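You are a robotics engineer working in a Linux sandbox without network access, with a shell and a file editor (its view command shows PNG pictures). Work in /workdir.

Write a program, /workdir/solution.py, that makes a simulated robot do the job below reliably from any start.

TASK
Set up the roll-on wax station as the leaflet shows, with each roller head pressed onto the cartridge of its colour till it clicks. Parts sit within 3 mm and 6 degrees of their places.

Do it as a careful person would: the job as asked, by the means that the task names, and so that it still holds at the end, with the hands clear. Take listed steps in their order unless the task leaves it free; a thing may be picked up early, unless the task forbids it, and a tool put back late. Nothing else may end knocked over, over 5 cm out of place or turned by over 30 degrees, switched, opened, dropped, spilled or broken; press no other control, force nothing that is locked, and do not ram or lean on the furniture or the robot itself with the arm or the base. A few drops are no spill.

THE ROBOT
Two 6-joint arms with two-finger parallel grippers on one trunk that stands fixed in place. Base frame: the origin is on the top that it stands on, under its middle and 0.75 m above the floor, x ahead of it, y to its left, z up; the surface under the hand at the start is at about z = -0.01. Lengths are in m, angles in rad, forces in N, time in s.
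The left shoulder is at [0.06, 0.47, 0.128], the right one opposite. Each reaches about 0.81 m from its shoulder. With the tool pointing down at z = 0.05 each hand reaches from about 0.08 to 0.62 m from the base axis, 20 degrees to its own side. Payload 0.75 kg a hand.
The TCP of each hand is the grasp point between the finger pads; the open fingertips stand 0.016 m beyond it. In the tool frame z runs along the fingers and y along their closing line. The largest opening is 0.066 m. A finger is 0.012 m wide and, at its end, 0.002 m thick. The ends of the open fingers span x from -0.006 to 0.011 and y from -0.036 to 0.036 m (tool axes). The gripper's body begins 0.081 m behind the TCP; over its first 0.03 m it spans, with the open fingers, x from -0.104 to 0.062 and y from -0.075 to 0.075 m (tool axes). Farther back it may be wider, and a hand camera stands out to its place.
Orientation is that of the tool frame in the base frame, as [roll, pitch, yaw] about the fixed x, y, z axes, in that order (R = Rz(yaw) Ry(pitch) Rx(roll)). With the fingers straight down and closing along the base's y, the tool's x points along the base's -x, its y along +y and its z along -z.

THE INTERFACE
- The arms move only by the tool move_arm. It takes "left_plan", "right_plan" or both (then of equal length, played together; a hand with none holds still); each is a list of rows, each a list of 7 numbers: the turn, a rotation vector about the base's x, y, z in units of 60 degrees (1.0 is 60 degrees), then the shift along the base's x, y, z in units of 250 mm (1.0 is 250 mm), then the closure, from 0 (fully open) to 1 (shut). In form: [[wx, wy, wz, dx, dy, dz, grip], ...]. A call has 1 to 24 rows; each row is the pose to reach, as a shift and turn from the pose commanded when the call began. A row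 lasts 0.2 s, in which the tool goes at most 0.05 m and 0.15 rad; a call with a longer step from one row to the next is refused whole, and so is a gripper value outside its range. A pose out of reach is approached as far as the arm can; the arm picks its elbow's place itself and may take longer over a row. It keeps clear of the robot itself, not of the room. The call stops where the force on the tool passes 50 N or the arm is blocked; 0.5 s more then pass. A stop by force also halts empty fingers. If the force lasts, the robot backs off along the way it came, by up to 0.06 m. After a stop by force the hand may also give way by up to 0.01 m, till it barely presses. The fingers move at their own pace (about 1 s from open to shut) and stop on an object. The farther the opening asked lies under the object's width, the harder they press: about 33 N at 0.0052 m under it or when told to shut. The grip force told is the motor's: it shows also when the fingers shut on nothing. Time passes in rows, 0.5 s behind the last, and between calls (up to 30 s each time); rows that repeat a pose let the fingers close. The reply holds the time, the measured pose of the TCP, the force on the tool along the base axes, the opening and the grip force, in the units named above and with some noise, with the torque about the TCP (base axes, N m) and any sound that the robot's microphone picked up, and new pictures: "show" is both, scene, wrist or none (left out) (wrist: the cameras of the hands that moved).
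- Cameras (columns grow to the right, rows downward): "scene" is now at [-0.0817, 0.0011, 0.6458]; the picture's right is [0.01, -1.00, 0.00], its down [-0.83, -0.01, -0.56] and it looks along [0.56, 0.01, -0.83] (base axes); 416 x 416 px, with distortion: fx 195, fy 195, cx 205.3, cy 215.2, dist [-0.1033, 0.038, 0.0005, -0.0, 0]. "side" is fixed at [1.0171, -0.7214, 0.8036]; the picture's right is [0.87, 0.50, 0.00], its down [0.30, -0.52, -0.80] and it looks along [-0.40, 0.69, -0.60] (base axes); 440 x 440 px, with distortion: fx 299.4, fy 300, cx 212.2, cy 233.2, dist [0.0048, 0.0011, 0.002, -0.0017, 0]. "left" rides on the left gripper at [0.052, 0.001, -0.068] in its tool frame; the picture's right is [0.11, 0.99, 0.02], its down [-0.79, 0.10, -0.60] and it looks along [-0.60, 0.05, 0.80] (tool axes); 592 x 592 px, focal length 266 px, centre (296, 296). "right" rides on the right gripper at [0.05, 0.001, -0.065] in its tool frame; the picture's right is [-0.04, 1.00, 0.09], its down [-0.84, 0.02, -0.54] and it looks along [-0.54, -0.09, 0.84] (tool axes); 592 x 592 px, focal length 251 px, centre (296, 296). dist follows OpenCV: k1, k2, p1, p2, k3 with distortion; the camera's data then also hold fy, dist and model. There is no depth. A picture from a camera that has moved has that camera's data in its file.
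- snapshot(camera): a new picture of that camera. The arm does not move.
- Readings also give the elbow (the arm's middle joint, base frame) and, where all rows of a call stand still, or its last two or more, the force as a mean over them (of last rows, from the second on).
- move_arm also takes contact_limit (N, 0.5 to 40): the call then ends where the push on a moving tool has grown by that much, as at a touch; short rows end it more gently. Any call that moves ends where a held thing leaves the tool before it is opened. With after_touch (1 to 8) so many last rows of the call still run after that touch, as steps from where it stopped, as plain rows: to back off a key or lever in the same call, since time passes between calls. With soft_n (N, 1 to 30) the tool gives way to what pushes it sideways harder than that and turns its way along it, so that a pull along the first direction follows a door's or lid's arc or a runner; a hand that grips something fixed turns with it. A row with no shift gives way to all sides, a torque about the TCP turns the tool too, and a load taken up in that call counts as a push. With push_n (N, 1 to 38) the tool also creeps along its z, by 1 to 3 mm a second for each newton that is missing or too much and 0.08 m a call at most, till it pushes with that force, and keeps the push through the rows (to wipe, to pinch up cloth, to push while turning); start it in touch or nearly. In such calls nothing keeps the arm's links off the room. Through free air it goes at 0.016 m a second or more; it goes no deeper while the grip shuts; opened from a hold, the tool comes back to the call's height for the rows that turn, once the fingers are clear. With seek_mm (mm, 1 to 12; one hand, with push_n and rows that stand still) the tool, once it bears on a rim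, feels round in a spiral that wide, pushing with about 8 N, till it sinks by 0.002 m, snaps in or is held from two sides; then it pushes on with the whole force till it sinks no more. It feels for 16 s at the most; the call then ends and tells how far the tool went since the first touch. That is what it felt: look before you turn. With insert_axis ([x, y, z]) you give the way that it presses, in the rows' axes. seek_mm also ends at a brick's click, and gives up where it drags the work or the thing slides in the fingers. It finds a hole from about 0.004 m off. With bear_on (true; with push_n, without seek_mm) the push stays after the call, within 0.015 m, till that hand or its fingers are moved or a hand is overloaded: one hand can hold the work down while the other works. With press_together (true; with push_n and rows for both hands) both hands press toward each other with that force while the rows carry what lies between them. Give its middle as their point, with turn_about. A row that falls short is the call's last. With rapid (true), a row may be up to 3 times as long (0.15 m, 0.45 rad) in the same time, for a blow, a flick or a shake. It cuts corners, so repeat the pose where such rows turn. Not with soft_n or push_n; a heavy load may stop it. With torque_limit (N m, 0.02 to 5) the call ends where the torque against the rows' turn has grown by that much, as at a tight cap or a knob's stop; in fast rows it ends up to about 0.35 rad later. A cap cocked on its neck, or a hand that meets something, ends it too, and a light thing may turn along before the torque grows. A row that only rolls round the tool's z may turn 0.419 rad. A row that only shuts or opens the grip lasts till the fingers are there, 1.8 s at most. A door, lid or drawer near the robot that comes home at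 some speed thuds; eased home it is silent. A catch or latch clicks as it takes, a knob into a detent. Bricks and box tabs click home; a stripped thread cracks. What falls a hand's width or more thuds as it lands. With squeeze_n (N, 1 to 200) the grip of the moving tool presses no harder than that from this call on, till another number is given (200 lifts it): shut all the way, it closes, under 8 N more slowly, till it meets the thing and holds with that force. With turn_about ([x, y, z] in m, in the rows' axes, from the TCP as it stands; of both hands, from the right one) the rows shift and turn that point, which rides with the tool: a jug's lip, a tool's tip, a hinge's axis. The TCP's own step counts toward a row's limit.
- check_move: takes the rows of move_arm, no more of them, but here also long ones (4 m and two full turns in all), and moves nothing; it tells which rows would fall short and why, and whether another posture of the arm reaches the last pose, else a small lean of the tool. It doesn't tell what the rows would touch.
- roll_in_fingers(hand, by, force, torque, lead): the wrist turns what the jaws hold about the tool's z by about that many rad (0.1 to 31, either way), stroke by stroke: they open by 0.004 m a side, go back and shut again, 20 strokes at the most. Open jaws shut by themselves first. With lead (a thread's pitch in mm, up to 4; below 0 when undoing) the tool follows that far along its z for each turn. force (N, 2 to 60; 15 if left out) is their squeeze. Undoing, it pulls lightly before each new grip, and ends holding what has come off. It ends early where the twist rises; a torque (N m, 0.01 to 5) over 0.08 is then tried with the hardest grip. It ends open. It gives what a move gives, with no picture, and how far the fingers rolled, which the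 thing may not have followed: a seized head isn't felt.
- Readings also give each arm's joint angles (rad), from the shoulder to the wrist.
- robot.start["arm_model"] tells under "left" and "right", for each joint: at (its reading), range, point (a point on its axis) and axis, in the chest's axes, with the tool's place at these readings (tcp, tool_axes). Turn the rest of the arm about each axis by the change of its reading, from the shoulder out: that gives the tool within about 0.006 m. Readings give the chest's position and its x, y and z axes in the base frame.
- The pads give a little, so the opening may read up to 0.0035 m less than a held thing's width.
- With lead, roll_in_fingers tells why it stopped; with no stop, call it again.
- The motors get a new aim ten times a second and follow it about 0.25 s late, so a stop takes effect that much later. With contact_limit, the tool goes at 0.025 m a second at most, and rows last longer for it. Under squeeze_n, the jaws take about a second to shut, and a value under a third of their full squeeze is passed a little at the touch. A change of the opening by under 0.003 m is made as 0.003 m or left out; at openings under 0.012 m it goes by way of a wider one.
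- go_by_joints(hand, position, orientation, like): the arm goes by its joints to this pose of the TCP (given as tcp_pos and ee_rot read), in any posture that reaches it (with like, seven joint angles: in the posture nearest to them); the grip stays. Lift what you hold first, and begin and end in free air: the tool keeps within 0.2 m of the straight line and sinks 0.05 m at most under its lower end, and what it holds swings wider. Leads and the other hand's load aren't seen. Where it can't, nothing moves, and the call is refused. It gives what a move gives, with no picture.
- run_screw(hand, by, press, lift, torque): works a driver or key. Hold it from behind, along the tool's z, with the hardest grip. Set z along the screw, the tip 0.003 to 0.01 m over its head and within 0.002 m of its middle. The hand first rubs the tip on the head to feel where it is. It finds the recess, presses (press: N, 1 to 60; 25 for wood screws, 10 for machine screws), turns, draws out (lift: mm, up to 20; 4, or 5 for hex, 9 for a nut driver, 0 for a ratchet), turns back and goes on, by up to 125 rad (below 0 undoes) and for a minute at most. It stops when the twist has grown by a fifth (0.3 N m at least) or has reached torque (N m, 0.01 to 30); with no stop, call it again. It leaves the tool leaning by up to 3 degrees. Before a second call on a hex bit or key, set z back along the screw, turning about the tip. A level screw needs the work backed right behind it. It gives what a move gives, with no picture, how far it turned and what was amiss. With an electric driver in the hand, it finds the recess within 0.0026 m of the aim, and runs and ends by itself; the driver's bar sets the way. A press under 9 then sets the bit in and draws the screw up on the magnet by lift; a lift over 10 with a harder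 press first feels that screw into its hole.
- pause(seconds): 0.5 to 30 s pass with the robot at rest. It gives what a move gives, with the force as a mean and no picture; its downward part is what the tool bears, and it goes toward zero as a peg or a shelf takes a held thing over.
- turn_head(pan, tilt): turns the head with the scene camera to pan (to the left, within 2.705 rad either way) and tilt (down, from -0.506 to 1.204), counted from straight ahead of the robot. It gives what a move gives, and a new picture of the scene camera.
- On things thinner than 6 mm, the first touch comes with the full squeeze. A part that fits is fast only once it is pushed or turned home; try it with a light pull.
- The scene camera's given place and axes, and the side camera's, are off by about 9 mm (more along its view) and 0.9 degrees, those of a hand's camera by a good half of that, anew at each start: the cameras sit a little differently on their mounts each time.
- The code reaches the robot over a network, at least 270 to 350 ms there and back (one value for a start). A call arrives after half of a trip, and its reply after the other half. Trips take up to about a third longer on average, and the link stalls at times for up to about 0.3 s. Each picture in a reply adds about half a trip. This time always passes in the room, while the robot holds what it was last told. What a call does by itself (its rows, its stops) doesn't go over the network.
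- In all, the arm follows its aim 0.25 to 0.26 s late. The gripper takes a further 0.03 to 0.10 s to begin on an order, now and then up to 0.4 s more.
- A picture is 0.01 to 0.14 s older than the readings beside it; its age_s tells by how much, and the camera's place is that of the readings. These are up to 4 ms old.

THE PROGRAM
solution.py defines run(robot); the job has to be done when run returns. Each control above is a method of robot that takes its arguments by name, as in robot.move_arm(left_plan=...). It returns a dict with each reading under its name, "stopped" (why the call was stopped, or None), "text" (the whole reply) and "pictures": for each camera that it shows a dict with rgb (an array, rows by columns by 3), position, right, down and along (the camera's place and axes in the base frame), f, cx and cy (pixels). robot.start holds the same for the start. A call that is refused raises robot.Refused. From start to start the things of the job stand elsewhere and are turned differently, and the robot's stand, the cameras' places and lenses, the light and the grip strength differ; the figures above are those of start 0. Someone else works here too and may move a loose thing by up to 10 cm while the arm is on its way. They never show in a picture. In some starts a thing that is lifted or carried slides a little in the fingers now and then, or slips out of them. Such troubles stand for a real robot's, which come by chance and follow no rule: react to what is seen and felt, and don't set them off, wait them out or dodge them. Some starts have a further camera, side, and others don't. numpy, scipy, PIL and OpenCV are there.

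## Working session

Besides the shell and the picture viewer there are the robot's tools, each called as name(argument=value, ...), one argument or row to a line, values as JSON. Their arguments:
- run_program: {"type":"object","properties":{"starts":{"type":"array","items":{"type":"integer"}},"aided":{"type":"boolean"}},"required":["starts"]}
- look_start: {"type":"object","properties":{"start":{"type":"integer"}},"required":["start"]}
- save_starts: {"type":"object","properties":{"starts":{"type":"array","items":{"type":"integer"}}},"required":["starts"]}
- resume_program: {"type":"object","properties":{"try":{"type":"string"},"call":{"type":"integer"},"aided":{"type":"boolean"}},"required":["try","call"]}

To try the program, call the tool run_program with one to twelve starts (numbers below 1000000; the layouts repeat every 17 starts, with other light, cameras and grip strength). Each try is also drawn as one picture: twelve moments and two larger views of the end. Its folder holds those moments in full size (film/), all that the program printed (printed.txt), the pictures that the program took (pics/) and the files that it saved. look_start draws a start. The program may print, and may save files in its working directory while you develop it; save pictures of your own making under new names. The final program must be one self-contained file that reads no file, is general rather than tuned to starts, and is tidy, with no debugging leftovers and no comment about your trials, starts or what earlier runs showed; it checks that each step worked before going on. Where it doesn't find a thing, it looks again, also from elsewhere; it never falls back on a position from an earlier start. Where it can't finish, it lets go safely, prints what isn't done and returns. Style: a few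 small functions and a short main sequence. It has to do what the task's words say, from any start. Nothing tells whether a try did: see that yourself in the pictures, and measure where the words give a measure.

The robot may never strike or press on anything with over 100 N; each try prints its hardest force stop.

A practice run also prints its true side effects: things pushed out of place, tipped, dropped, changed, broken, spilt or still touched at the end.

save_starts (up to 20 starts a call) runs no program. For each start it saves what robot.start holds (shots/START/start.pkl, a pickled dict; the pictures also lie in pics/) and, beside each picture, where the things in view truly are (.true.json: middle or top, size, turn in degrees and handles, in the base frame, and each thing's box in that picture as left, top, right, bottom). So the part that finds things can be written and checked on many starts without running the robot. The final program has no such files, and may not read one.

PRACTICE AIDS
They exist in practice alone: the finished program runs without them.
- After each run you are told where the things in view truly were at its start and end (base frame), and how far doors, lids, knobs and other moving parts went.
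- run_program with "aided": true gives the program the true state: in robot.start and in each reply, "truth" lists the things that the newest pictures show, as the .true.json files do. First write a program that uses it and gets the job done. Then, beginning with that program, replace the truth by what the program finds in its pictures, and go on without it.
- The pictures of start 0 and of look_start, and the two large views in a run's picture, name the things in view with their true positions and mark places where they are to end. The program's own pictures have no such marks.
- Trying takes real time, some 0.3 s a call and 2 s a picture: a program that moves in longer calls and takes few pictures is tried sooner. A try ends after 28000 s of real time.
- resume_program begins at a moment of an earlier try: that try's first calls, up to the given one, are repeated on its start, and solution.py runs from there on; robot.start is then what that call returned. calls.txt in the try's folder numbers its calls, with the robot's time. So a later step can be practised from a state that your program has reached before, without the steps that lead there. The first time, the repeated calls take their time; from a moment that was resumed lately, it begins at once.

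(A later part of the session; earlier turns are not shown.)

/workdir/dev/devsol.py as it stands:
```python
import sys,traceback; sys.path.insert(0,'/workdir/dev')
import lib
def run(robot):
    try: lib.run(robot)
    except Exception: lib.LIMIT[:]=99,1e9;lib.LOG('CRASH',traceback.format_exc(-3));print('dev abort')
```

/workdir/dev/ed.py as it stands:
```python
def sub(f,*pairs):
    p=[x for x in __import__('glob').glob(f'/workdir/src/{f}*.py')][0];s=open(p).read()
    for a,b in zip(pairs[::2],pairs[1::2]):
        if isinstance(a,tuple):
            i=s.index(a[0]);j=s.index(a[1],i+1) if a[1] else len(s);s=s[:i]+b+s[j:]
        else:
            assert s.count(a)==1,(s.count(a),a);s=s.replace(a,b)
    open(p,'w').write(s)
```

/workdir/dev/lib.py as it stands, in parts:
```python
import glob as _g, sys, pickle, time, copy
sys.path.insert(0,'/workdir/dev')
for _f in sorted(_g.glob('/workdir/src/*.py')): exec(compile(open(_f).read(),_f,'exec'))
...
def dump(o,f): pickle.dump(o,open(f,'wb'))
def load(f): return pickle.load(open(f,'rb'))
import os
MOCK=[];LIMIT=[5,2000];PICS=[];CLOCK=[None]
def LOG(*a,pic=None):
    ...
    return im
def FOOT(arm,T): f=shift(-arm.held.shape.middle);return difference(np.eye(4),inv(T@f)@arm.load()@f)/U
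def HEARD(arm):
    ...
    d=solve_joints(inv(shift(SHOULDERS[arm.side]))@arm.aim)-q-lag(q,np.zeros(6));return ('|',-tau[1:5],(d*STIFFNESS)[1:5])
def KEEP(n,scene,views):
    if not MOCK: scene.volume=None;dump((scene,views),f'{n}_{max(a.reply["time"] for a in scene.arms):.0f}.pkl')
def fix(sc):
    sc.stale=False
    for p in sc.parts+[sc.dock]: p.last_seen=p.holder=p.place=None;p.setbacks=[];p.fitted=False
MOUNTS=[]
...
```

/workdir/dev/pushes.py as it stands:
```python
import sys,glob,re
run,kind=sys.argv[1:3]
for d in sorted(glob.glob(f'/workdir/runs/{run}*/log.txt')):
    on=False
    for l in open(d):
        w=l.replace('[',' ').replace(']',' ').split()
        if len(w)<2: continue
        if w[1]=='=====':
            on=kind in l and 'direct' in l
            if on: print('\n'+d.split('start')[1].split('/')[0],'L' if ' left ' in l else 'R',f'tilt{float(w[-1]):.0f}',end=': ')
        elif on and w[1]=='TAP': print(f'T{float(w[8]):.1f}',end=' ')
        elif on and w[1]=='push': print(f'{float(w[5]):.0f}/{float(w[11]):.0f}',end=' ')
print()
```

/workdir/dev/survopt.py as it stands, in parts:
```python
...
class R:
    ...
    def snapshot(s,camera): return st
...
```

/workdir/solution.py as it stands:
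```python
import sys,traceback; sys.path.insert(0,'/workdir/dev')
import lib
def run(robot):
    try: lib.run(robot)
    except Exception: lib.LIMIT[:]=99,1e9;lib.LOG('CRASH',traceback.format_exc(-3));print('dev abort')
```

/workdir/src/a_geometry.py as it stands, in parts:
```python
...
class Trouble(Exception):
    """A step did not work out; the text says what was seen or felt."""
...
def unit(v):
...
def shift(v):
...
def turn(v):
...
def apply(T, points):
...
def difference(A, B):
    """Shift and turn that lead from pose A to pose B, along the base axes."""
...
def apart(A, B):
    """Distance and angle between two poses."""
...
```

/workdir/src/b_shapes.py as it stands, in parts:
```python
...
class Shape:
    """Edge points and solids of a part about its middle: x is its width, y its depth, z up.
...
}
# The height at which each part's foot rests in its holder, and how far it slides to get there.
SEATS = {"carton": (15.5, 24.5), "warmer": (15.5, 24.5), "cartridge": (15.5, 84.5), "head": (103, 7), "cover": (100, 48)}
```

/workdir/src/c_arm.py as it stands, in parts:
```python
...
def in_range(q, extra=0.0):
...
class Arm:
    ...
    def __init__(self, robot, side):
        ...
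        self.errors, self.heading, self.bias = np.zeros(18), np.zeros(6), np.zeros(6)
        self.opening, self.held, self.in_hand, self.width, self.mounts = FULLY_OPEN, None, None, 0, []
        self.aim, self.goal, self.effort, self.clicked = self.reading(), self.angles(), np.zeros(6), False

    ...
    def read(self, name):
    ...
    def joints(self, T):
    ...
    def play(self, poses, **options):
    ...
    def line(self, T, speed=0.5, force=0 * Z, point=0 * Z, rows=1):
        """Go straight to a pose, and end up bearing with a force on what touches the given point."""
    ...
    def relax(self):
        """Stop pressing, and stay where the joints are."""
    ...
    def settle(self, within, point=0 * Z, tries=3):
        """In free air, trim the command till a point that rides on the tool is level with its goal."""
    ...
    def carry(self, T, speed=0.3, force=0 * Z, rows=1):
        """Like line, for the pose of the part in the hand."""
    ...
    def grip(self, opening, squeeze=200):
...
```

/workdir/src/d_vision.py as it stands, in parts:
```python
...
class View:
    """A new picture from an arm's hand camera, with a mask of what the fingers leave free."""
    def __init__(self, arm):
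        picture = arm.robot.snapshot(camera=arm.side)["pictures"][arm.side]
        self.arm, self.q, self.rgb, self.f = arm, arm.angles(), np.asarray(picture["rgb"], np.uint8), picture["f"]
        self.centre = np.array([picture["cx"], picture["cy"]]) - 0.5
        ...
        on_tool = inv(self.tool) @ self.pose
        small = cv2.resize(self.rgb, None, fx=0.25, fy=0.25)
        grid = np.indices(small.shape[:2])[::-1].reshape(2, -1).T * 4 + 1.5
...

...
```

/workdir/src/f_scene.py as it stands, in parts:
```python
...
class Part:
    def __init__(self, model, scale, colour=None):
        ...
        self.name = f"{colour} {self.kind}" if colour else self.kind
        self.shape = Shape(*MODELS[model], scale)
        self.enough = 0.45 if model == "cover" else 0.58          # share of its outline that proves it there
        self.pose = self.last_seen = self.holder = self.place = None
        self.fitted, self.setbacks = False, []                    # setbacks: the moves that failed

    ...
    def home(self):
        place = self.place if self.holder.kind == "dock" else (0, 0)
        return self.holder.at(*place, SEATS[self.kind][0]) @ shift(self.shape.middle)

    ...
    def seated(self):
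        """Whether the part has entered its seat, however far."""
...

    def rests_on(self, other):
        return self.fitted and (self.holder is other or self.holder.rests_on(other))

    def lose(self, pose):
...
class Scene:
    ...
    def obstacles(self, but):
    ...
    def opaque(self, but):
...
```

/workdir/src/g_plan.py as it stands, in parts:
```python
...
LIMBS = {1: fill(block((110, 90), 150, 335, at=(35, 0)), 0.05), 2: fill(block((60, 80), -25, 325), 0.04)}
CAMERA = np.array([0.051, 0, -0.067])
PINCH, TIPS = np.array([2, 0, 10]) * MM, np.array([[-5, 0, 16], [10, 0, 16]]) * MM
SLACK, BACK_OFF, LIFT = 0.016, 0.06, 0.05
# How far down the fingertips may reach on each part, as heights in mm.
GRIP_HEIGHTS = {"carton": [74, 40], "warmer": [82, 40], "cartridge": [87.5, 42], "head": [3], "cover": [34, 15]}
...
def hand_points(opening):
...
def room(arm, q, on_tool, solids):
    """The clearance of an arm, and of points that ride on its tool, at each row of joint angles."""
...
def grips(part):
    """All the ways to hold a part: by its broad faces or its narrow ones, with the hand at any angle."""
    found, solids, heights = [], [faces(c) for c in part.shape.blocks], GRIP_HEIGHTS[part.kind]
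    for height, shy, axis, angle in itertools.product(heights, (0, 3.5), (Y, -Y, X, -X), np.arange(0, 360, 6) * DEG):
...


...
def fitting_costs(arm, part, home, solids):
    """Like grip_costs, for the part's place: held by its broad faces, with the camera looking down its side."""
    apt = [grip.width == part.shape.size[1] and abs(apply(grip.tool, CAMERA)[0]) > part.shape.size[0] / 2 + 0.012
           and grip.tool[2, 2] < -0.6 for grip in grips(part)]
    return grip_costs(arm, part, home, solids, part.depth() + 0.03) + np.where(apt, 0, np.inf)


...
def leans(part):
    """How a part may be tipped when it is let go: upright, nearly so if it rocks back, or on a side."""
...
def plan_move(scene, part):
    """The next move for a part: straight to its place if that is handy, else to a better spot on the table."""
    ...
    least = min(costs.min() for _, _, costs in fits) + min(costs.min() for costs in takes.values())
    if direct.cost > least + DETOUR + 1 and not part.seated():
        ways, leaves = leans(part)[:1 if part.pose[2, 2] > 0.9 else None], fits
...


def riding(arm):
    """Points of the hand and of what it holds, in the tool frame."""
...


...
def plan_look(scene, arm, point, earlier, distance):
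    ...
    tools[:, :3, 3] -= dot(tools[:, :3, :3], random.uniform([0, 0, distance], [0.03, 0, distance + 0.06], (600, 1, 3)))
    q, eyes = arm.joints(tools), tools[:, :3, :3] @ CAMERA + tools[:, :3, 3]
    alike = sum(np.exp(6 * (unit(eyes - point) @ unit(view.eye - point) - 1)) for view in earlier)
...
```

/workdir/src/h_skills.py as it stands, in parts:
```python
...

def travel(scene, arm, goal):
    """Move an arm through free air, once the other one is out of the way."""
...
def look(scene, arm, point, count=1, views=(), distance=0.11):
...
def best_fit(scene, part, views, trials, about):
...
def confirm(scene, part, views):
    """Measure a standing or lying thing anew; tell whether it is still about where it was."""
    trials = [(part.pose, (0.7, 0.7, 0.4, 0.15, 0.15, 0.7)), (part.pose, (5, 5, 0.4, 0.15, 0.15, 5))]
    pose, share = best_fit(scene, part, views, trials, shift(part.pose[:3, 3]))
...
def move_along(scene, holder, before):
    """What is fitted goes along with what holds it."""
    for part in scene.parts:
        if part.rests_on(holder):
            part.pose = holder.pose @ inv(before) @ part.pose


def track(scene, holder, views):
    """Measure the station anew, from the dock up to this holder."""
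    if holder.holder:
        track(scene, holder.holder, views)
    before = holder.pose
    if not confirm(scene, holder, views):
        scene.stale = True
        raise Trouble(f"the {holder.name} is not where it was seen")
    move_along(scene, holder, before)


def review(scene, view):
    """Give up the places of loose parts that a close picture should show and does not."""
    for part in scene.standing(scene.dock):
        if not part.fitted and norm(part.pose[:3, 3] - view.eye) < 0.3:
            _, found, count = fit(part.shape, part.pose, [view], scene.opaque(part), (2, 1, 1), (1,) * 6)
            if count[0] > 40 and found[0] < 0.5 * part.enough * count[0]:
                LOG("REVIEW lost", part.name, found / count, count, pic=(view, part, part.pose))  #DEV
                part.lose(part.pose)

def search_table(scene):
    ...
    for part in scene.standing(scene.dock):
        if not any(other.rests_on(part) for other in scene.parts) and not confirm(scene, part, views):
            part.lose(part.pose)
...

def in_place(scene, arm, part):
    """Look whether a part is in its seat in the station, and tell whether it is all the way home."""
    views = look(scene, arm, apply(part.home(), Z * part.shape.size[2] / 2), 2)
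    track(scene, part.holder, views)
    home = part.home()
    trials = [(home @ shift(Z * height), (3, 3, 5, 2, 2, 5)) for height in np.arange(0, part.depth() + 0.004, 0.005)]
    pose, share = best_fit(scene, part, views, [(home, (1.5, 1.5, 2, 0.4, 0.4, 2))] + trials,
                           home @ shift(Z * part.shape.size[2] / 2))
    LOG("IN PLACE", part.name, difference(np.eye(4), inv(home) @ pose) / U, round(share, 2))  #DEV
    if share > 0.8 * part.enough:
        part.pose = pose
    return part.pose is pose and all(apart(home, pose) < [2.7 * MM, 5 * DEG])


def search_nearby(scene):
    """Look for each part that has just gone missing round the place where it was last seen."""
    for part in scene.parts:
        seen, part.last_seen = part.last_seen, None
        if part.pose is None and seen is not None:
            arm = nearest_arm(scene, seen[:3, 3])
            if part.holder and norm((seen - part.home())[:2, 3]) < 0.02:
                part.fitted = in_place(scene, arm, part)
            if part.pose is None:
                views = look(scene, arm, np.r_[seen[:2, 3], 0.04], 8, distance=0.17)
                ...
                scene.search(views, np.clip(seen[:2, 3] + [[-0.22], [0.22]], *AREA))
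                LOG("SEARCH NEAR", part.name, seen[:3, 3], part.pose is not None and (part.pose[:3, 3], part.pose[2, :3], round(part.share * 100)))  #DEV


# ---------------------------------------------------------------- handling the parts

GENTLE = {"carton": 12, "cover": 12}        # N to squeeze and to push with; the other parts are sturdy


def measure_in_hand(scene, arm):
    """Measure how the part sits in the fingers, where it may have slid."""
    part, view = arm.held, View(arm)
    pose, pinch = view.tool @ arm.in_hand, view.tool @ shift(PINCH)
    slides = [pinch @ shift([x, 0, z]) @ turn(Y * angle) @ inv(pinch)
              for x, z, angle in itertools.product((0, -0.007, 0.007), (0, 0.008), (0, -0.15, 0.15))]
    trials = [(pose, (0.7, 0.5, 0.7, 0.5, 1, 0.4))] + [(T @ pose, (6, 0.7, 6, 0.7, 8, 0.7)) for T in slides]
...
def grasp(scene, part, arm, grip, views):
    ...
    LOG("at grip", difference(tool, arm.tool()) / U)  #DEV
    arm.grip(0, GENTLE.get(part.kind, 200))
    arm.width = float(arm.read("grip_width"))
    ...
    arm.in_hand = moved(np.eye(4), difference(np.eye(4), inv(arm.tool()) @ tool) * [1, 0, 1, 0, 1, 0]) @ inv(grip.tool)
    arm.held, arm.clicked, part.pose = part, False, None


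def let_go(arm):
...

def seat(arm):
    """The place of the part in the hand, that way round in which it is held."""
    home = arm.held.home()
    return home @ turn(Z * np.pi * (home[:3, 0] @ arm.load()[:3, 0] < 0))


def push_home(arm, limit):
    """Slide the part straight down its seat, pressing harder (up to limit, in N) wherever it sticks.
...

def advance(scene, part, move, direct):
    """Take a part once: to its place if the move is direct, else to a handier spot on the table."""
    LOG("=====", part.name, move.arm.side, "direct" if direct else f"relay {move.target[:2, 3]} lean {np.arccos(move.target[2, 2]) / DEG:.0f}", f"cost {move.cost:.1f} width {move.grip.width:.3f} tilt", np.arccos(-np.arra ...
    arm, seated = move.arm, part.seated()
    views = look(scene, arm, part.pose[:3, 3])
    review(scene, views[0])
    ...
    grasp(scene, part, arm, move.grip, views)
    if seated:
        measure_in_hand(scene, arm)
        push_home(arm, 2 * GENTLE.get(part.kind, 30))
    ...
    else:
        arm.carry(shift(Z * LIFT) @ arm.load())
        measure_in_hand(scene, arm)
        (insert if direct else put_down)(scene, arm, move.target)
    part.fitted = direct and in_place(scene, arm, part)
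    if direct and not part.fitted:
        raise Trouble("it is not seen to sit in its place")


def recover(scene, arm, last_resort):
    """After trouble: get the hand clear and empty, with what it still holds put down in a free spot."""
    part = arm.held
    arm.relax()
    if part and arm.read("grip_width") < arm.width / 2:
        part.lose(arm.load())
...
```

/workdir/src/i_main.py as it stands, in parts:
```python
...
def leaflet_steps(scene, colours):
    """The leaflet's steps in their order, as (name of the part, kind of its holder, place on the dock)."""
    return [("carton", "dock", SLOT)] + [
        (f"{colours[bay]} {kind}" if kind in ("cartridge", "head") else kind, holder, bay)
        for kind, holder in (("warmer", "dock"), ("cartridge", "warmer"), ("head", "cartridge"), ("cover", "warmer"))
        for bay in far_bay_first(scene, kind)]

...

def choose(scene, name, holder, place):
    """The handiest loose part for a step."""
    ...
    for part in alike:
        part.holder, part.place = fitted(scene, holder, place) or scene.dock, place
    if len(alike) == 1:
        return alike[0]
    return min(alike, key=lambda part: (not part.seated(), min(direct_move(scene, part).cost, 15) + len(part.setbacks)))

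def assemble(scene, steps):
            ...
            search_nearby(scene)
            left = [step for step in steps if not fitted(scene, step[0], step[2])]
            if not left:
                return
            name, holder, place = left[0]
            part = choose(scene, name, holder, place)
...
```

```bash
cd /workdir; python3 dev/pushes.py 018 carton | cut -c1-150;  python3 dev/pushes.py 018 warmer | cut -c1-130; for d in runs/018*; do echo -n "$d: "; grep gripped $d/log.txt | awk '{print int($5)}' | sort -n | uniq | tr '\n' ' '; echo; done
python3 - <<'E'
import glob,numpy as np
# drift/trim in the first 15 mm of cartridge pushes
for d in sorted(glob.glob('/workdir/runs/018*/log.txt')):
    on=False;o=[]
    for l in open(d):
        w=l.replace('[',' ').replace(']',' ').split()
        if len(w)<2: continue
        if w[1]=='=====':
            on='cartridge' in l and 'direct' in l
            if on: o.append([0,0,0,0,0])
        elif on and w[1]=='TAP': o[-1][4]=float(w[8])
        elif on and w[1]=='push':
            v=np.array(w[3:],float)
            if v[2]>68: o[-1][0]=max(o[-1][0],round(np.hypot(*v[-2:]),1));o[-1][1]=max(o[-1][1],abs(v[0]));o[-1][3]=max(o[-1][3],v[8])
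            o[-1][2]=max(o[-1][2],round(np.hypot(*v[-2:]),1))
    print(d.split('/')[-2],np.array(o).tolist())
E
```

```text
10 L tilt30: T-4.6 9/1 -1/6 -1/11 -1/13 
13 L tilt18: T-8.0 8/2 -0/5 -0/8 -1/12 
14 L tilt12: T-5.2 7/1 -0/11 -0/13 0/16 
15 L tilt24: T-4.1 9/1 -0/10 -1/11 -1/12 
16 L tilt12: T-6.6 5/0 -0/9 -0/11 -0/15 
20 L tilt12: T-4.5 10/0 -1/10 -1/9 -1/7 
21 L tilt12: T-8.1 7/1 -1/9 -1/9 -1/14 
24 L tilt30: T-5.2 10/0 -0/4 -0/7 -0/9 

10 R tilt36: T-5.8 11/0 0/4 0/4 0/12 
10 L tilt24: T-7.9 9/1 0/8 0/8 0/7 
10 L tilt6: T-7.6 8/0 0/10 0/10 0/12 
13 L tilt24: T-5.5 8/0 -0/9 -0/10 -0/14 
13 L tilt12: T-2.0 T-7.1 7/1 0/4 0/8 0/15 
13 L tilt18: 
13 L tilt36: T-2.0 T-1.6 22/8 14/2 -0/8 -0/7 -0/13 
14 L tilt24: T-7.8 4/2 1/9 1/10 1/13 
14 L tilt6: T-9.1 7/1 1/9 1/11 1/12 
14 L tilt24: T-1.8 T-4.5 10/0 0/8 0/9 0/8 
15 R tilt36: T-7.1 7/-0 2/9 2/14 2/17 2/17 
15 L tilt18: T-4.6 8/1 -0/10 -0/9 -0/14 
15 L tilt6: T-1.2 T-1.6 12/0 0/8 1/3 1/11 
16 R tilt24: T-7.2 6/0 0/10 0/12 0/14 
16 L tilt12: T-1.4 T-1.7 13/2 1/11 1/10 1/12 
16 L tilt6: T-5.9 8/-1 1/9 1/11 0/12 
20 R tilt6: T-8.6 6/1 1/12 1/10 1/13 
20 L tilt6: T-5.5 10/1 1/10 1/10 1/10 
20 L tilt12: T-6.2 9/0 0/11 0/12 0/14 
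21 R tilt30: T-7.0 9/-0 1/3 1/4 1/8 
21 L tilt12: T-6.8 8/0 0/10 1/10 1/14 
21 L tilt6: T-7.6 9/1 1/9 1/9 1/12 
24 L tilt36: T-8.7 3/-1 0/8 -0/10 -0/15 
24 L tilt18: T-5.6 8/-0 -0/8 -0/9 -0/11 
24 L tilt30: T-6.5 9/0 0/6 0/8 0/14 
runs/018_start10: 9 10 32 33 
runs/018_start13: 9 10 32 33 
runs/018_start14: 9 32 33 
runs/018_start15: 9 10 32 33 
runs/018_start16: 11 12 24 25 
runs/018_start20: 8 9 10 32 33 
runs/018_start21: 10 32 33 
runs/018_start24: 11 20 21 
018_start10 [[2.4, 4.2, 5.6, 23.4, -4.0], [1.2, 2.2, 3.1, 26.7, -4.2], [0.0, 0.79, 0.7, 25.2, -4.4]]
018_start13 [[0.2, 4.8, 3.2, 16.6, -2.4], [0.0, 0.85, 1.2, 8.4, -4.6], [0.0, 0.93, 0.0, 8.1, -3.4]]
018_start14 [[0.0, 0.91, 1.8, 23.3, -4.7], [3.6, 3.2, 4.7, 28.3, -3.8], [0.0, 1.1, 0.8, 27.3, -4.2]]
018_start15 [[0.2, 1.1, 3.0, 18.7, -3.5], [0.0, 0.87, 0.8, 27.0, -3.1], [0.0, 0.38, 0.4, 24.9, -4.5]]
018_start16 [[0.0, 0.0, 0.4, 0.0, -5.2], [0.0, 0.0, 0.4, 0.0, -4.7], [0.0, 0.0, 0.0, 0.0, 0.0], [0.0, 0.0, 0.0, 0.0, 0.0], [0.0, 0.0, 0.0, 0.0, -4.9]]
018_start20 [[0.0, 0.38, 2.7, 5.3, -1.9], [0.0, 0.72, 2.0, 6.8, -4.4], [0.0, 0.58, 0.8, 7.2, -4.5]]
018_start21 [[1.2, 1.5, 5.7, 11.5, -5.3], [3.6, 3.5, 7.4, 27.9, -3.2], [14.6, 7.5, 14.6, 39.1, -2.4], [0.0, 0.0, 0.0, 0.0, 0.0]]
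018_start24 [[4.8, 5.6, 6.8, 24.9, -3.9], [0.0, 0.67, 1.1, 13.2, -3.7], [0.0, 2.8, 2.9, 26.0, -3.8]]
```

```bash
cd /workdir; cp -r src src_018; cat dev/mock.py; cat runs/018_start13/pics/$(ls runs/018_start13/pics | grep json | tail -1); ls runs/018_start13/pics | tail -4; grep -n snapshot runs/018_start13/calls.txt | tail -3
```

```text
import lib;from lib import *
MOCK.append(1)
class R:
    Refused=ValueError
    def __init__(s,arms): s.arms={a.side:a for a in arms};s.start={**arms[0].reply,'time':0};s.r=dict(s.start);s.cmd={};s.q={a.side:a.angles() for a in arms}
    def to(s,side,T):
        q=solve_joints(inv(shift(SHOULDERS[side]))@T);assert not np.isnan(q).any()
        c=q-lag(q,np.zeros(6));w=lag(q,np.ones(6))-lag(q,np.zeros(6));s.q[side]=q=np.clip(s.q[side],c-w,c+w);s.cmd[side]=T;A=shift(SHOULDERS[side])@chain(q)[5]
        sg=np.take([-1 if side=='left' else 1,1],[0,1,1,0,1,0])
        s.r.update({side+'_tcp_pos':A[:3,3],side+'_ee_rot':Rotation.from_matrix(A[:3,:3]).as_euler('xyz'),side+'_joint angles':np.insert(q*sg,2,0),'stopped':None,'text':'left_click'})
    def floor(s,side):
        a=s.arms[side]
        if a.held and a.held.holder:
            old=a.reply;a.reply=s.r;L=a.load();a.reply=old;H=a.held.home();d=(L-H)[:3,3]
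            if norm(d[:2])<.03 and d[2]<0:
                c=s.cmd[side];q=a.joints(H@turn(Z*np.pi*(H[:3,0]@L[:3,0]<0))@inv(a.in_hand))-a.errors[:6];s.q[side]=q;s.to(side,shift(SHOULDERS[side])@chain(q+lag(q,np.zeros(6)))[5]);s.cmd[side]=c
    def go_by_joints(s,hand,position,orientation): s.to(hand,shift(position)@turn(Rotation.from_euler('xyz',orientation).as_rotvec()));return dict(s.r)
    def check_move(s,**k):
        side=list(k)[0][:-5];s.r['time']+=.35
        P=[moved(s.cmd[side],np.r_[r[3:6]*.25,r[:3]*60*DEG]) for r in np.array(k[side+'_plan'])]
        return {'text':'body' if min(norm(apply(T,np.array([-.01,0,-.06]))-SHOULDERS[side]+Z*.108) for T in P)<.18 else ''}
    def move_arm(s,**k):
        side='left' if 'left_plan' in k else 'right';T=s.cmd[side];P=np.array(k[side+'_plan']);assert len(P)<=24 and 0<=P[0,6]<=1
        for r in P: N=moved(T,np.r_[r[3:6]*.25,r[:3]*60*DEG]);assert all(apart(s.cmd[side],N)<[.05,.15]);s.to(side,N)
        s.floor(side);s.r['time']+=0.9+0.2*len(P);s.r[side+'_grip_width']=W[0] if r[6]==1 else (1-r[6])*.066;return dict(s.r)
W=[0];g=lib.grasp
def grasp(scene,part,arm,grip,*a): W[0]=grip.width;g(scene,part,arm,grip,*a)
lib.grasp=grasp
def vinit(s,arm):
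    s.arm=arm;s.f=260;s.centre=np.array([295.5]*2);s.pose=arm.tool()@frame(CAMERA,np.array([-.57,0,.82]),Y);s.eye=s.pose[:3,3];s.tool=arm.tool();s.free=np.pad(np.ones((146,146),bool),1)
View.__init__=vinit
def mfit(shape,start,views,solids=(),*a,**k): return start,np.ones(len(views))*50,np.ones(len(views))*50
lib.fit=mfit
if __name__=='__main__':
  for s in sys.argv[1:]:
    os.makedirs(f'/tmp/m{s}',exist_ok=True);os.chdir(f'/tmp/m{s}');open('log.txt','w');t=time.time()
    sc=load(sorted(lib._g.glob(f'/workdir/runs/*_start{s}/scene.pkl'))[0]);fix(sc);r=R(sc.arms);CLOCK[0]=sc.arms
    for a in sc.arms: e=a.errors;a.__init__(r,a.side);a.errors=e;a.jump(station(a,PARK))
    try: assemble(sc,leaflet_steps(sc,dict(zip(BAYS,HEAD_OF))));[park(sc,a) for a in sc.arms];res='ok'
    except Trouble as e: res=e
    L=[l.strip() for l in open('log.txt') if '=====' in l]
    print(s,res,f'cpu {time.time()-t:.0f} sim {r.r["time"]:.0f} moves {len(L)}',*['\n   '+l.split('===== ')[1] for l in L if 'relay' in l or float(l.split('cost ')[1].split()[0])>6.5][:8],flush=True)
{"position": [0.3656, 0.2508, 0.2447], "right": [-0.9447, 0.3273, 0.0194], "down": [0.1932, 0.6036, -0.7735], "along": [-0.265, -0.727, -0.6334], "f": 240.8, "cx": 296.0, "cy": 296.0, "age_s": 0.026}784_left.json
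784_left.png
787_left.json
787_left.png
723:723 1320.1 s snapshot
727:727 1326.6 s snapshot
730:730 1334.5 s snapshot
```

```bash
cd /workdir/dev; cat > /tmp/e1.py <<'E'
import sys;sys.path.insert(0,'/workdir/dev')
from ed import sub
sub('b_',('# The height at which each part',None),'''
# How each kind of part is fitted, in the leaflet's order. In mm: the height at which its foot rests
# in the holder, how far it slides to get there, how far above that it is clear of the station, and
# how far down on it the fingertips may reach. In N: the hardest squeeze and the hardest push.
Fitting = namedtuple("Fitting", "holder rest depth hover holds squeeze push")
FITTINGS = {
    "carton": Fitting("dock", 15.5, 24.5, 52, (74, 40), 200, 8),
    "warmer": Fitting("dock", 15.5, 24.5, 52, (82, 40), 200, 12),
    "cartridge": Fitting("warmer", 15.5, 84.5, 112, (87.5, 42), 200, 45),
    "head": Fitting("cartridge", 103, 7, 35, (3,), 200, 45),
    "cover": Fitting("warmer", 100, 32.5, 76, (34, 15), 200, 5),
}
# Parts that may need a firm press from above: where the fingertips bear on them, and how far apart.
PRESSED_AT = {"cartridge": (110, 0), "head": (20.5, 17)}
''')
sub('f_','''        self.shape = Shape(*MODELS[model], scale)
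''','''        self.shape, self.fitting = Shape(*MODELS[model], scale), FITTINGS.get(self.kind)
''',
('        return self.holder.at(*place','    def rests_on'),'''        return self.holder.at(*place, self.fitting.rest) @ shift(self.shape.middle)

    def depth(self):
        return self.fitting.depth * MM * self.scale

    def off_home(self, pose):
        """How far beside and above its place the part's foot is at this pose, and how far it leans."""
        pose = shift(self.shape.middle) @ inv(self.home()) @ pose @ shift(-self.shape.middle)
        return norm(pose[:2, 3]), pose[2, 3], np.arccos(min(pose[2, 2], 1))

    def needs_press(self):
        """Whether the part stands straight in a tight seat, so that it only has to be pressed home."""
        aside, height, lean = self.off_home(self.pose)
        deep = height < self.depth() - 0.01
        return (self.kind in PRESSED_AT and (deep or not self.pressed) and aside < (5 if deep else 1.5) * MM
                and height < self.depth() + 1 * MM and lean < 4 * DEG)

''',
'''        self.fitted, self.setbacks = False, []                    # setbacks: the moves that failed''',
'''        self.fitted, self.pressed, self.setbacks = False, False, []        # setbacks: the moves that failed''')
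sub('g_',('# How far down the fingertips','DETOUR'),'',
'GRIP_HEIGHTS[part.kind]','part.fitting.holds',
"CAMERA = np.array([0.051, 0, -0.067])\n",'',
'abs(apply(grip.tool, CAMERA)[0]) > part.shape.size[0] / 2 + 0.012','abs(apply(grip.tool, arm.camera)[0]) > part.shape.size[0] / 2 + 0.016',
'part.depth() + 0.03)','part.fitting.hover * MM)',
'@ CAMERA +','@ arm.camera +',
'if direct.cost > least + DETOUR + 1 and not part.seated():','if direct.cost > least + DETOUR + 1:',
'def riding(arm):','''def plan_press(scene, part):
    """An arm, and a tool pose in the part's frame at which its fingertips bear on the part from above."""
    (height, opening), solids = np.multiply(PRESSED_AT[part.kind], MM * part.scale), scene.obstacles(part)
    for lean, arm, yaw in itertools.product((0, 12, -12, 24, -24), scene.arms, (0, np.pi)):
        tool = shift(Z * height - part.shape.middle) @ turn(Z * yaw) @ turn(Y * (180 + lean) * DEG) @ shift(-TIPS.mean(0))
        q = arm.joints(np.array([shift(Z * z) @ part.pose @ tool for z in (LIFT, 0, -part.off_home(part.pose)[1])]))
        if in_range(q).all() and room(arm, q, hand_points(opening), solids).min() > 1 * MM:
            return arm, tool, opening
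    raise Trouble("neither hand can press on it")


def riding(arm):''')
sub('c_','''        self.opening, self.held, self.in_hand, self.width, self.mounts = FULLY_OPEN, None, None, 0, []
''','''        self.opening, self.held, self.in_hand, self.width = FULLY_OPEN, None, None, 0
        self.mounts, self.camera = [], None
''')
sub('d_','''        small = cv2.resize(self.rgb''','''        arm.camera = on_tool[:3, 3]
        small = cv2.resize(self.rgb''',
'''        picture = arm.robot.snapshot(camera=arm.side)["pictures"][arm.side]
''','''        picture = arm.ask("snapshot", camera=arm.side)["pictures"][arm.side]
''')
sub('h_',('def track(','def review'),'''def track(scene, holder, views):
    """Measure the station anew, from the dock up to this holder. Fitted parts have hardly any play."""
    if holder.holder:
        track(scene, holder.holder, views)
    before = holder.pose
    if not holder.holder and not confirm(scene, holder, views):
        scene.stale = True
        raise Trouble("the dock is not where it was seen")
    if holder.holder:
        holder.pose, found, count = fit(holder.shape, holder.home(), views, scene.opaque(holder), (2, 1, 1), STEADY)
        LOG("  track", holder.name, difference(np.eye(4), inv(holder.home()) @ holder.pose) / U, found, count, pic=(views[-1], holder, holder.pose))  #DEV
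        if found.sum() < 0.35 * count.sum() - 8:
            for part in [holder] + [part for part in scene.parts if part.rests_on(holder)]:
                part.lose(part.pose)
            raise Trouble(f"the {holder.name} is no longer in its place")
    move_along(scene, holder, before)


''',
'def travel(scene','''STEADY = (0.7, 0.7, 0.4, 0.15, 0.15, 0.7)        # mm and degrees by which a thing at rest may seem to move


def travel(scene''',
'(part.pose, (0.7, 0.7, 0.4, 0.15, 0.15, 0.7))','(part.pose, STEADY)',
'if not any(other.rests_on(part) for other in scene.parts) and not confirm(scene, part, views):','if not part.fitted and not confirm(scene, part, views):',
('def in_place','def search_nearby'),'''def in_place(scene, arm, part):
    """Look for a part in and on its seat in the station, and tell whether it is all the way home."""
    views = look(scene, arm, apply(part.home(), Z * part.shape.size[2] / 2), 3)
    track(scene, part.holder, views)
    KEEP("place", scene, views, part)  #DEV
    home, foot = part.home(), shift(-part.shape.middle)
    perches = [shift(Z * height) for height in np.arange(0, part.depth() + 0.004, 0.005)]
    perches += [shift(Z * part.depth()) @ turn(axis * lean * DEG) @ shift(-Z * sunk)
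                for axis in (X, Y) for lean in (-20, -10, 10, 20) for sunk in (0, 0.01)]
    trials = [(home, (1.5, 1.5, 2, 0.4, 0.4, 2))] + [(home @ foot @ T @ inv(foot), (4, 4, 5, 6, 6, 5)) for T in perches]
    pose, share = best_fit(scene, part, views, trials, home @ shift(Z * part.shape.size[2] / 2))
    LOG("IN PLACE", part.name, difference(np.eye(4), inv(home) @ pose) / U, round(share, 2))  #DEV
    if share < 0.9 * part.enough:
        part.lose(shift(Z * part.depth()) @ home)
        return False
    part.pose = pose
    return all(apart(home, pose) < [2.7 * MM, 5 * DEG])


''',
'''    for part in scene.parts:
        seen, part.last_seen = part.last_seen, None
''','''    for part in sorted(scene.parts, key=lambda part: list(FITTINGS).index(part.kind)):
        seen = part.last_seen
''',
'''            if part.holder and norm((seen - part.home())[:2, 3]) < 0.02:
                part.fitted = in_place(scene, arm, part)
''','''            if part.holder and part.holder.pose is not None and part.off_home(seen)[0] < 0.02:
                part.fitted = in_place(scene, arm, part)
            part.last_seen = None
''',
('GENTLE =','def measure_in_hand'),'',
'''    pose, pinch = view.tool @ arm.in_hand, view.tool @ shift(PINCH)
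''','''    INHAND(scene, arm, view)  #DEV
    pose, pinch = view.tool @ arm.in_hand, view.tool @ shift(PINCH)
''',
'(0, -0.007, 0.007), (0, 0.008), (0','(0, -0.007, 0.007), (0, 0.008, -0.008), (0',
'GENTLE.get(part.kind, 200)','part.fitting.squeeze',
'''    arm.held, arm.clicked, part.pose = part, False, None
''','''    arm.held, part.pose, part.pressed = part, None, False
    INHAND(scene, arm, None)  #DEV
''',
'''    home = arm.held.home()
''','''    home = part.home()
''','def seat(arm):','def seat(arm, part):',
('def push_home','def advance'),'''def push_home(arm, part):
    """Slide a part straight down its seat, pressing harder wherever it sticks, unless it tips or slips.
    Tell whether it came home: a head with a click, anything else by standing firm at the right height."""
    home = shift((arm.load() - seat(arm, part))[:3, 3] * [1, 1, 0]) @ seat(arm, part)
    force, step, trim, stalls, done, arm.clicked = 3, 5 * MM, np.zeros(3), 0, False, False
    for _ in range(50):
        height = height_over(arm, home)
        arm.carry(shift(trim) @ home @ shift(Z * max(height - step, min(height, 0))), 0.1, -Z * force, rows=3)
        LOG("push", round(force), FOOT(arm, part, home), arm.read("wrist_force"), trim[:2] / MM)  #DEV
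        progress = height - height_over(arm, home)
        drift = (arm.tool() - home @ inv(arm.in_hand))[:3, 3] * [1, 1, 0]
        trim -= 0.7 * unit(drift) * max(norm(drift) - 0.8 * MM, 0)
        stalls = stalls + 1 if progress < 0.5 * MM else 0
        done = arm.clicked if part.kind == "head" else stalls > 1 and height < min(stalls - 1, 4) * MM
        stuck = force >= part.fitting.push and stalls > 1 or norm(arm.read("wrist_force")) > 42
        tipping = norm(trim) > 7 * MM + 0.25 * (part.depth() - height)
        if done or stuck or tipping or height - progress < -6 * MM:
            break
        if progress < step / 2:
            force = min(force + (4 if norm(drift) < 2 * MM else 1.5), part.fitting.push)
        force = max(force - max(progress - step, 0) * 0.3 / MM, 3)
        step = np.clip(2 * progress, 3 * MM, 0.008 if part.kind == "cover" else 0.02)
    arm.relax()
    return done


def insert(scene, arm, target):
    """Tap the part on its seat, in a slowly widening pattern, and push it in where it sinks deepest.
    Tell whether it was felt to come home."""
    part, depths, promising = arm.held, [], 3.5 * MM
    travel(scene, arm, arm.joints(shift(Z * part.fitting.hover * MM) @ target @ inv(arm.in_hand)))
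    for count in range(18):
        track(scene, part.holder, [measure_in_hand(scene, arm)])
        aside = 0.5 * MM * max(count - 3, 0) ** 0.5 * turn(Z * 2.4 * count)[:3, 0]
        mouth = seat(arm, part) @ shift(aside + Z * part.depth())
        arm.clicked = False
        depths.append(tap(arm, mouth))
        LOG("TAP", part.kind, count, aside[:2] / MM, FOOT(arm, part, mouth @ shift(-aside)), arm.read("wrist_force"))  #DEV
        INHAND(scene, arm, None)  #DEV
        if arm.clicked and part.kind == "head":
            return True
        if depths[-1] > promising:
            if push_home(arm, part):
                return True
            measure_in_hand(scene, arm)
            _, height, lean = part.off_home(arm.load())
            if lean > 5 * DEG:
                raise Trouble("it tipped in the fingers when it was pushed")
            if height < max(part.depth() - 0.01, 0.01):
                return False
            promising = depths[-1] + 4 * MM
        promising = max(promising - 2.5 * MM, max(depths[-4:]) - 0.7 * MM)
        arm.carry(mouth @ shift(Z * 8 * MM))
    raise Trouble("it does not go into its seat")


def press(scene, part):
    """Press a part that stands proud in its seat home with the fingertips."""
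    arm, tool, opening = plan_press(scene, part)
    LOG("===== PRESS", part.name, arm.side, "direct", 0)  #DEV
    part.pressed = True
    travel(scene, arm, arm.joints(shift(Z * LIFT) @ part.pose @ tool))
    confirm(scene, part, [View(arm)])
    arm.grip(opening)
    arm.in_hand = inv(tool)
    arm.carry(shift(Z * 0.012) @ part.pose)
    arm.settle(0.6 * MM)
    arm.carry(part.pose, 0.06)
    push_home(arm, part)
    arm.line(shift(Z * LIFT) @ arm.tool(), 0.3)
    arm.opening = FULLY_OPEN
    part.fitted = in_place(scene, arm, part)
    if not part.fitted:
        raise Trouble("it is not seen to sit in its place after it was pressed")


''',
'    arm, seated = move.arm, part.seated()\n','    arm = move.arm\n',
('    if seated:\n','def recover'),'''    arm.carry(shift(Z * LIFT) @ arm.load())
    measure_in_hand(scene, arm)
    if not direct:
        return put_down(scene, arm, move.target)
    felt_home = insert(scene, arm, move.target)
    arm.relax()
    let_go(arm)
    part.fitted = in_place(scene, arm, part) and (felt_home or part.kind not in PRESSED_AT)
    if not part.fitted:
        raise Trouble("it has not come home in its place")


''')
sub('i_','''        (f"{colours[bay]} {kind}" if kind in ("cartridge", "head") else kind, holder, bay)
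        for kind, holder in (("warmer", "dock"), ("cartridge", "warmer"), ("head", "cartridge"), ("cover", "warmer"))
        for bay in far_bay_first(scene, kind)]''','''        (f"{colours[bay]} {kind}" if kind in ("cartridge", "head") else kind, bay)
        for kind in list(FITTINGS)[1:] for bay in far_bay_first(scene, kind)]''',
'("carton", "dock", SLOT)','("carton", SLOT)','(name of the part, kind of its holder, place on the dock)','(name of the part, place on the dock)',
'def choose(scene, name, holder, place):','def choose(scene, name, place):',
'fitted(scene, holder, place) or','fitted(scene, part.fitting.holder, place) or',
'(not part.seated(), min(','(part.off_home(part.pose)[0] > 0.02, min(',
'fitted(scene, step[0], step[2])','fitted(scene, *step)',
('            name, holder, place = left[0]','        except Trouble'),'''            name, place = left[0]
            part = choose(scene, name, place)
            if part.needs_press():
                press(scene, part)
            else:
                move, direct = plan_move(scene, part)
                advance(scene, part, move, direct)
''')
E
python3 /tmp/e1.py
python3 - <<'E'
s=open('/workdir/dev/lib.py').read()
s=s.replace("def FOOT(arm,T): f=shift(-arm.held.shape.middle)","def FOOT(arm,part,T): f=shift(-part.shape.middle)")
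s=s.replace("def KEEP(n,scene,views):\n    if not MOCK: scene.volume=None;dump((scene,views),","def KEEP(n,scene,views,*more):\n    if not MOCK: scene.volume=None;dump((scene,views,*more),")
s=s.replace("p.setbacks=[];p.fitted=False","p.setbacks=[];p.fitted=p.pressed=False;p.fitting=FITTINGS.get(p.kind)")
s+='''TRUTH=[None]
_ask=Arm.ask
def ask(s,c,**k):
    r=_ask(s,c,**k)
    if c=='snapshot': TRUTH[0]=r.get('truth')
    return r
Arm.ask=ask
def INHAND(scene,arm,view):
    if MOCK: return
    extra=view is None;view=view or View(arm);os.makedirs('ih',exist_ok=True);n=len(os.listdir('ih'));v=copy.copy(view);v.arm=None
    dump(dict(view=v,name=arm.held.name,kind=arm.held.kind,colour=arm.held.colour,shape=arm.held.shape,scale=arm.held.scale,in_hand=arm.in_hand,solids=scene.opaque(arm.held),truth=TRUTH[0],extra=extra,where=sys._getframe(1+(not extra)).f_code.co_name,t=arm.reply['time'],width=arm.width),f'ih/{n:03d}.pkl')
'''
open('/workdir/dev/lib.py','w').write(s)
s=open('/workdir/dev/mock.py').read()
s=s.replace("MOCK.append(1)","MOCK.append(1);CAMERA=np.array([0.051,0,-0.067])").replace("a.errors=e;a.jump","a.errors=e;a.camera=CAMERA;a.jump").replace("'text':'left_click'}","'text':'left_click' if s.arms[side].effort.any() else ''}")
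open('/workdir/dev/mock.py','w').write(s)
E
export OMP_NUM_THREADS=1; timeout 500 python3 mock.py 13
```

```text
13 ok cpu 35 sim 946 moves 14 
   yellow head right relay [0.25 0.15] lean 19 cost 18.2 width 0.050 tilt [45.2 41.0]
```

```bash
cd /workdir/dev; python3 - <<'E'
from ed import sub
sub('h_','''            part.last_seen = None
''','',
'''round(part.share * 100)))  #DEV
''','''round(part.share * 100)))  #DEV
        part.last_seen = None
''')
E
sed -n '/^def search_nearby/,/^# ---/p' ../src/h_skills.py; cp devsol.py ../solution.py; sed -i 's/LIMIT=\[5,2000\]/LIMIT=[7,2400]/' lib.py
```

```text
def search_nearby(scene):
    """Look for each part that has just gone missing round the place where it was last seen."""
    for part in sorted(scene.parts, key=lambda part: list(FITTINGS).index(part.kind)):
        seen = part.last_seen
        if part.pose is None and seen is not None:
            arm = nearest_arm(scene, seen[:3, 3])
            if part.holder and part.holder.pose is not None and part.off_home(seen)[0] < 0.02:
                part.fitted = in_place(scene, arm, part)
            if part.pose is None:
                views = look(scene, arm, np.r_[seen[:2, 3], 0.04], 8, distance=0.17)
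                KEEP("near", scene, views)  #DEV
                scene.search(views, np.clip(seen[:2, 3] + [[-0.22], [0.22]], *AREA))
                LOG("SEARCH NEAR", part.name, seen[:3, 3], part.pose is not None and (part.pose[:3, 3], part.pose[2, :3], round(part.share * 100)))  #DEV
        part.last_seen = None


# ---------------------------------------------------------------- handling the parts
```

run_program(
  starts=[13,15,21,24],
  aided=true,
)

```text
start 13: the program ran to its end; ended at 1145 s after 471 calls; force stops 0; side effects: wax strips broken; picture: runs/019_start13/film.png
truly, at the start (base frame, m): wax strip carton middle [0.298, 0.344, 0.055], turned 86.0 degrees; roll-on warmer middle [0.501, 0.377, 0.055], turned -110.0 degrees; honey wax cartridge middle [0.431, -0.345, 0.06], turned -39.0 degrees; roller cover middle [0.322, 0.247, 0.034], turned -114.0 degrees; roll-on warmer middle [0.393, 0.257, 0.055], turned 174.0 degrees; rose wax cartridge middle [0.458, 0.125, 0.06], turned -169.0 degrees; roller cover middle [0.248, 0.245, 0.034], turned -94.0 degrees; roll-on warmer middle [0.452, 0.05, 0.055], turned 101.0 degrees; aloe wax cartridge middle [0.333, -0.356, 0.06], turned -82.0 degrees; roller cover middle [0.223, -0.028, 0.034], turned 51.0 degrees; wide roller head middle [0.25, -0.432, 0.01], turned -19.0 degrees; medium roller head middle [0.282, -0.34, 0.023], turned 81.0 degrees; narrow roller head middle [0.29, -0.171, 0.023], turned 96.0 degrees; wax warmer dock middle [0.333, 0.007, 0.026], turned -94.0 degrees; wax kit board middle [0.333, 0.007, 0.01], turned -94.0 degrees; wax station leaflet middle [0.599, -0.009, 0.132], turned -93.0 degrees
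truly, at the end (base frame, m): wax strip carton middle [0.298, 0.344, 0.055], turned 86.0 degrees; roll-on warmer middle [0.501, 0.377, 0.055], turned -110.0 degrees; honey wax cartridge middle [0.431, -0.345, 0.06], turned -39.0 degrees; roller cover middle [0.322, 0.247, 0.034], turned -114.0 degrees; roll-on warmer middle [0.393, 0.257, 0.055], turned 174.0 degrees; rose wax cartridge middle [0.458, 0.125, 0.06], turned -169.0 degrees; roller cover middle [0.248, 0.245, 0.034], turned -94.0 degrees; roll-on warmer middle [0.452, 0.05, 0.055], turned 101.0 degrees; aloe wax cartridge middle [0.333, -0.356, 0.06], turned -82.0 degrees; roller cover middle [0.223, -0.028, 0.034], turned 51.0 degrees; wide roller head middle [0.25, -0.432, 0.01], turned -19.0 degrees; medium roller head middle [0.282, -0.34, 0.023], turned 81.0 degrees; narrow roller head middle [0.29, -0.171, 0.023], turned 96.0 degrees; wax warmer dock middle [0.333, 0.007, 0.026], turned -94.0 degrees; wax kit board middle [0.333, 0.007, 0.01], turned -94.0 degrees
The carton: the fingers missed it and shut to 12 mm.
The carton: it is not in sight.
The carton: it is not in sight.
The carton: it is not in sight.
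The carton: it is not in sight.
The carton: it is not in sight.
The carton: it is not in sight.
The carton: it is not in sight.
dev abort

start 15: the program ran to its end; ended at 1348 s after 730 calls; force stops 0; side effects: none; picture: runs/019_start15/film.png
truly, at the start (base frame, m): wax strip carton middle [0.295, 0.264, 0.052], turned 87.0 degrees; roll-on warmer middle [0.416, 0.226, 0.052], turned 19.0 degrees; honey wax cartridge middle [0.431, -0.43, 0.056], turned 74.0 degrees; roller cover middle [0.319, 0.168, 0.031], turned -137.0 degrees; roll-on warmer middle [0.486, 0.283, 0.052], turned 129.0 degrees; rose wax cartridge middle [0.316, -0.418, 0.056], turned -139.0 degrees; roller cover middle [0.248, 0.168, 0.031], turned -93.0 degrees; roll-on warmer middle [0.45, 0.028, 0.052], turned -85.0 degrees; aloe wax cartridge middle [0.436, -0.177, 0.056], turned -115.0 degrees; roller cover middle [0.182, 0.028, 0.029], turned 154.0 degrees; wide roller head middle [0.285, -0.222, 0.02], turned -103.0 degrees; medium roller head middle [0.238, -0.495, 0.008], turned -17.0 degrees; narrow roller head middle [0.29, -0.313, 0.02], turned -97.0 degrees; wax warmer dock middle [0.335, -0.059, 0.024], turned -93.0 degrees; wax kit board middle [0.335, -0.059, 0.008], turned -93.0 degrees; wax station leaflet middle [0.603, -0.11, 0.13], turned -92.0 degrees
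truly, at the end (base frame, m): wax strip carton middle [0.368, -0.061, 0.066], turned 87.0 degrees; roll-on warmer middle [0.319, -0.058, 0.066], turned -93.0 degrees; honey wax cartridge middle [0.323, 0.022, 0.086], turned 88.0 degrees; roller cover middle [0.319, -0.058, 0.139], turned -93.0 degrees; roll-on warmer middle [0.323, 0.021, 0.066], turned 88.0 degrees; rose wax cartridge middle [0.319, -0.058, 0.086], turned -93.0 degrees; roller cover middle [0.322, 0.022, 0.139], turned -92.0 degrees; roll-on warmer middle [0.317, -0.138, 0.066], turned -93.0 degrees; aloe wax cartridge middle [0.316, -0.138, 0.086], turned -93.0 degrees; roller cover middle [0.316, -0.139, 0.139], turned 87.0 degrees; wide roller head middle [0.323, 0.022, 0.145], turned -93.0 degrees; medium roller head middle [0.319, -0.058, 0.145], turned 88.0 degrees; narrow roller head middle [0.316, -0.138, 0.145], turned 87.0 degrees
The wax station is set up.

start 21: the program ran to its end; ended at 2335 s after 1571 calls; force stops 0; side effects: none; picture: runs/019_start21/film.png
truly, at the start (base frame, m): wax strip carton middle [0.226, 0.309, 0.053], turned 96.0 degrees; roll-on warmer middle [0.366, 0.364, 0.053], turned 173.0 degrees; honey wax cartridge middle [0.361, -0.366, 0.058], turned 135.0 degrees; roller cover middle [0.276, 0.211, 0.031], turned 96.0 degrees; roll-on warmer middle [0.405, 0.292, 0.053], turned 174.0 degrees; rose wax cartridge middle [0.435, -0.059, 0.058], turned -26.0 degrees; roller cover middle [0.138, 0.353, 0.031], turned -9.0 degrees; roll-on warmer middle [0.412, 0.032, 0.053], turned 100.0 degrees; aloe wax cartridge middle [0.485, -0.282, 0.058], turned 131.0 degrees; roller cover middle [0.138, -0.109, 0.012], turned 123.0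 degrees; wide roller head middle [0.319, -0.284, 0.02], turned 103.0 degrees; medium roller head middle [0.295, -0.22, 0.02], turned -85.0 degrees; narrow roller head middle [0.313, -0.378, 0.02], turned -81.0 degrees; wax station leaflet middle [0.582, 0.011, 0.129], turned -83.0 degrees
truly, at the end (base frame, m): wax strip carton middle [0.355, -0.015, 0.068], turned 96.0 degrees; roll-on warmer middle [0.305, -0.02, 0.068], turned 96.0 degrees; honey wax cartridge middle [0.295, 0.062, 0.089], turned -84.0 degrees; roller cover middle [0.314, -0.104, 0.144], turned 96.0 degrees; roll-on warmer middle [0.295, 0.063, 0.068], turned -84.0 degrees; rose wax cartridge middle [0.304, -0.02, 0.089], turned 96.0 degrees; roller cover middle [0.305, -0.021, 0.144], turned 96.0 degrees; roll-on warmer middle [0.314, -0.104, 0.068], turned 96.0 degrees; aloe wax cartridge middle [0.314, -0.104, 0.089], turned -84.0 degrees; roller cover middle [0.294, 0.063, 0.144], turned 97.0 degrees; wide roller head middle [0.295, 0.062, 0.15], turned -83.0 degrees; medium roller head middle [0.304, -0.02, 0.15], turned 96.0 degrees; narrow roller head middle [0.314, -0.104, 0.151], turned 96.0 degrees
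The warmer: the left arm stopped: stopped in row 16 (left hand): the held thing left the tool; the commanded pose is now the measured one.
The green head: it is no longer where it was seen.
The cover: it is no longer where it was seen.
The cover: it is no longer where it was seen.
The cover: it is no longer where it was seen.
The cover: it is no longer where it was seen.
The cover: it is not in sight.
The wax station is set up.

start 24: the program ran to its end; ended at 839 s after 401 calls; force stops 0; side effects: none; picture: runs/019_start24/film.png
truly, at the start (base frame, m): wax strip carton middle [0.324, 0.302, 0.05], turned 88.0 degrees; roll-on warmer middle [0.528, 0.253, 0.05], turned 101.0 degrees; honey wax cartridge middle [0.492, -0.431, 0.055], turned 95.0 degrees; roller cover middle [0.361, 0.189, 0.029], turned -91.0 degrees; roll-on warmer middle [0.446, 0.278, 0.05], turned 57.0 degrees; rose wax cartridge middle [0.485, -0.229, 0.055], turned -127.0 degrees; roller cover middle [0.262, 0.355, 0.029], turned -14.0 degrees; roll-on warmer middle [0.514, 0.05, 0.05], turned 87.0 degrees; aloe wax cartridge middle [0.492, -0.356, 0.055], turned -145.0 degrees; roller cover middle [0.147, 0.062, 0.021], turned -171.0 degrees; wide roller head middle [0.317, -0.306, 0.017], turned 88.0 degrees; medium roller head middle [0.322, -0.231, 0.017], turned -87.0 degrees; narrow roller head middle [0.323, -0.381, 0.017], turned -108.0 degrees; wax warmer dock middle [0.374, -0.038, 0.021], turned -92.0 degrees; wax kit board middle [0.374, -0.038, 0.004], turned -92.0 degrees; wax station leaflet middle [0.643, -0.046, 0.126], turned -92.0 degrees
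truly, at the end (base frame, m): wax strip carton middle [0.408, -0.038, 0.066], turned 88.0 degrees; roll-on warmer middle [0.357, -0.037, 0.066], turned 88.0 degrees; honey wax cartridge middle [0.359, 0.047, 0.087], turned 88.0 degrees; roller cover middle [0.361, 0.189, 0.029], turned -91.0 degrees; roll-on warmer middle [0.355, -0.121, 0.066], turned -92.0 degrees; rose wax cartridge middle [0.357, -0.036, 0.087], turned -92.0 degrees; roller cover middle [0.262, 0.355, 0.029], turned -14.0 degrees; roll-on warmer middle [0.36, 0.047, 0.066], turned 88.0 degrees; aloe wax cartridge middle [0.53, -0.171, 0.019], turned 87.0 degrees; roller cover middle [0.147, 0.062, 0.021], turned -171.0 degrees; wide roller head middle [0.317, -0.306, 0.017], turned 88.0 degrees; medium roller head middle [0.322, -0.231, 0.017], turned -87.0 degrees; narrow roller head middle [0.323, -0.381, 0.017], turned -108.0 degrees; wax station leaflet middle [0.644, -0.046, 0.126], turned -92.0 degrees; wax warmer dock middle [0.373, -0.038, 0.021], turned -92.0 degrees; wax kit board middle [0.374, -0.038, 0.004], turned -92.0 degrees
The warmer: the left arm stopped: stopped in row 7 (left hand): the held thing left the tool; the commanded pose is now the measured one.
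The green cartridge: the right arm stopped: stopped in row 8 (right hand): the held thing left the tool; the commanded pose is now the measured one.
The green cartridge: neither hand can get at it.
The green cartridge: neither hand can get at it.
The green cartridge: neither hand can get at it.
The green cartridge: neither hand can get at it.
The green cartridge: neither hand can get at it.
The green cartridge: neither hand can get at it.
dev abort
```

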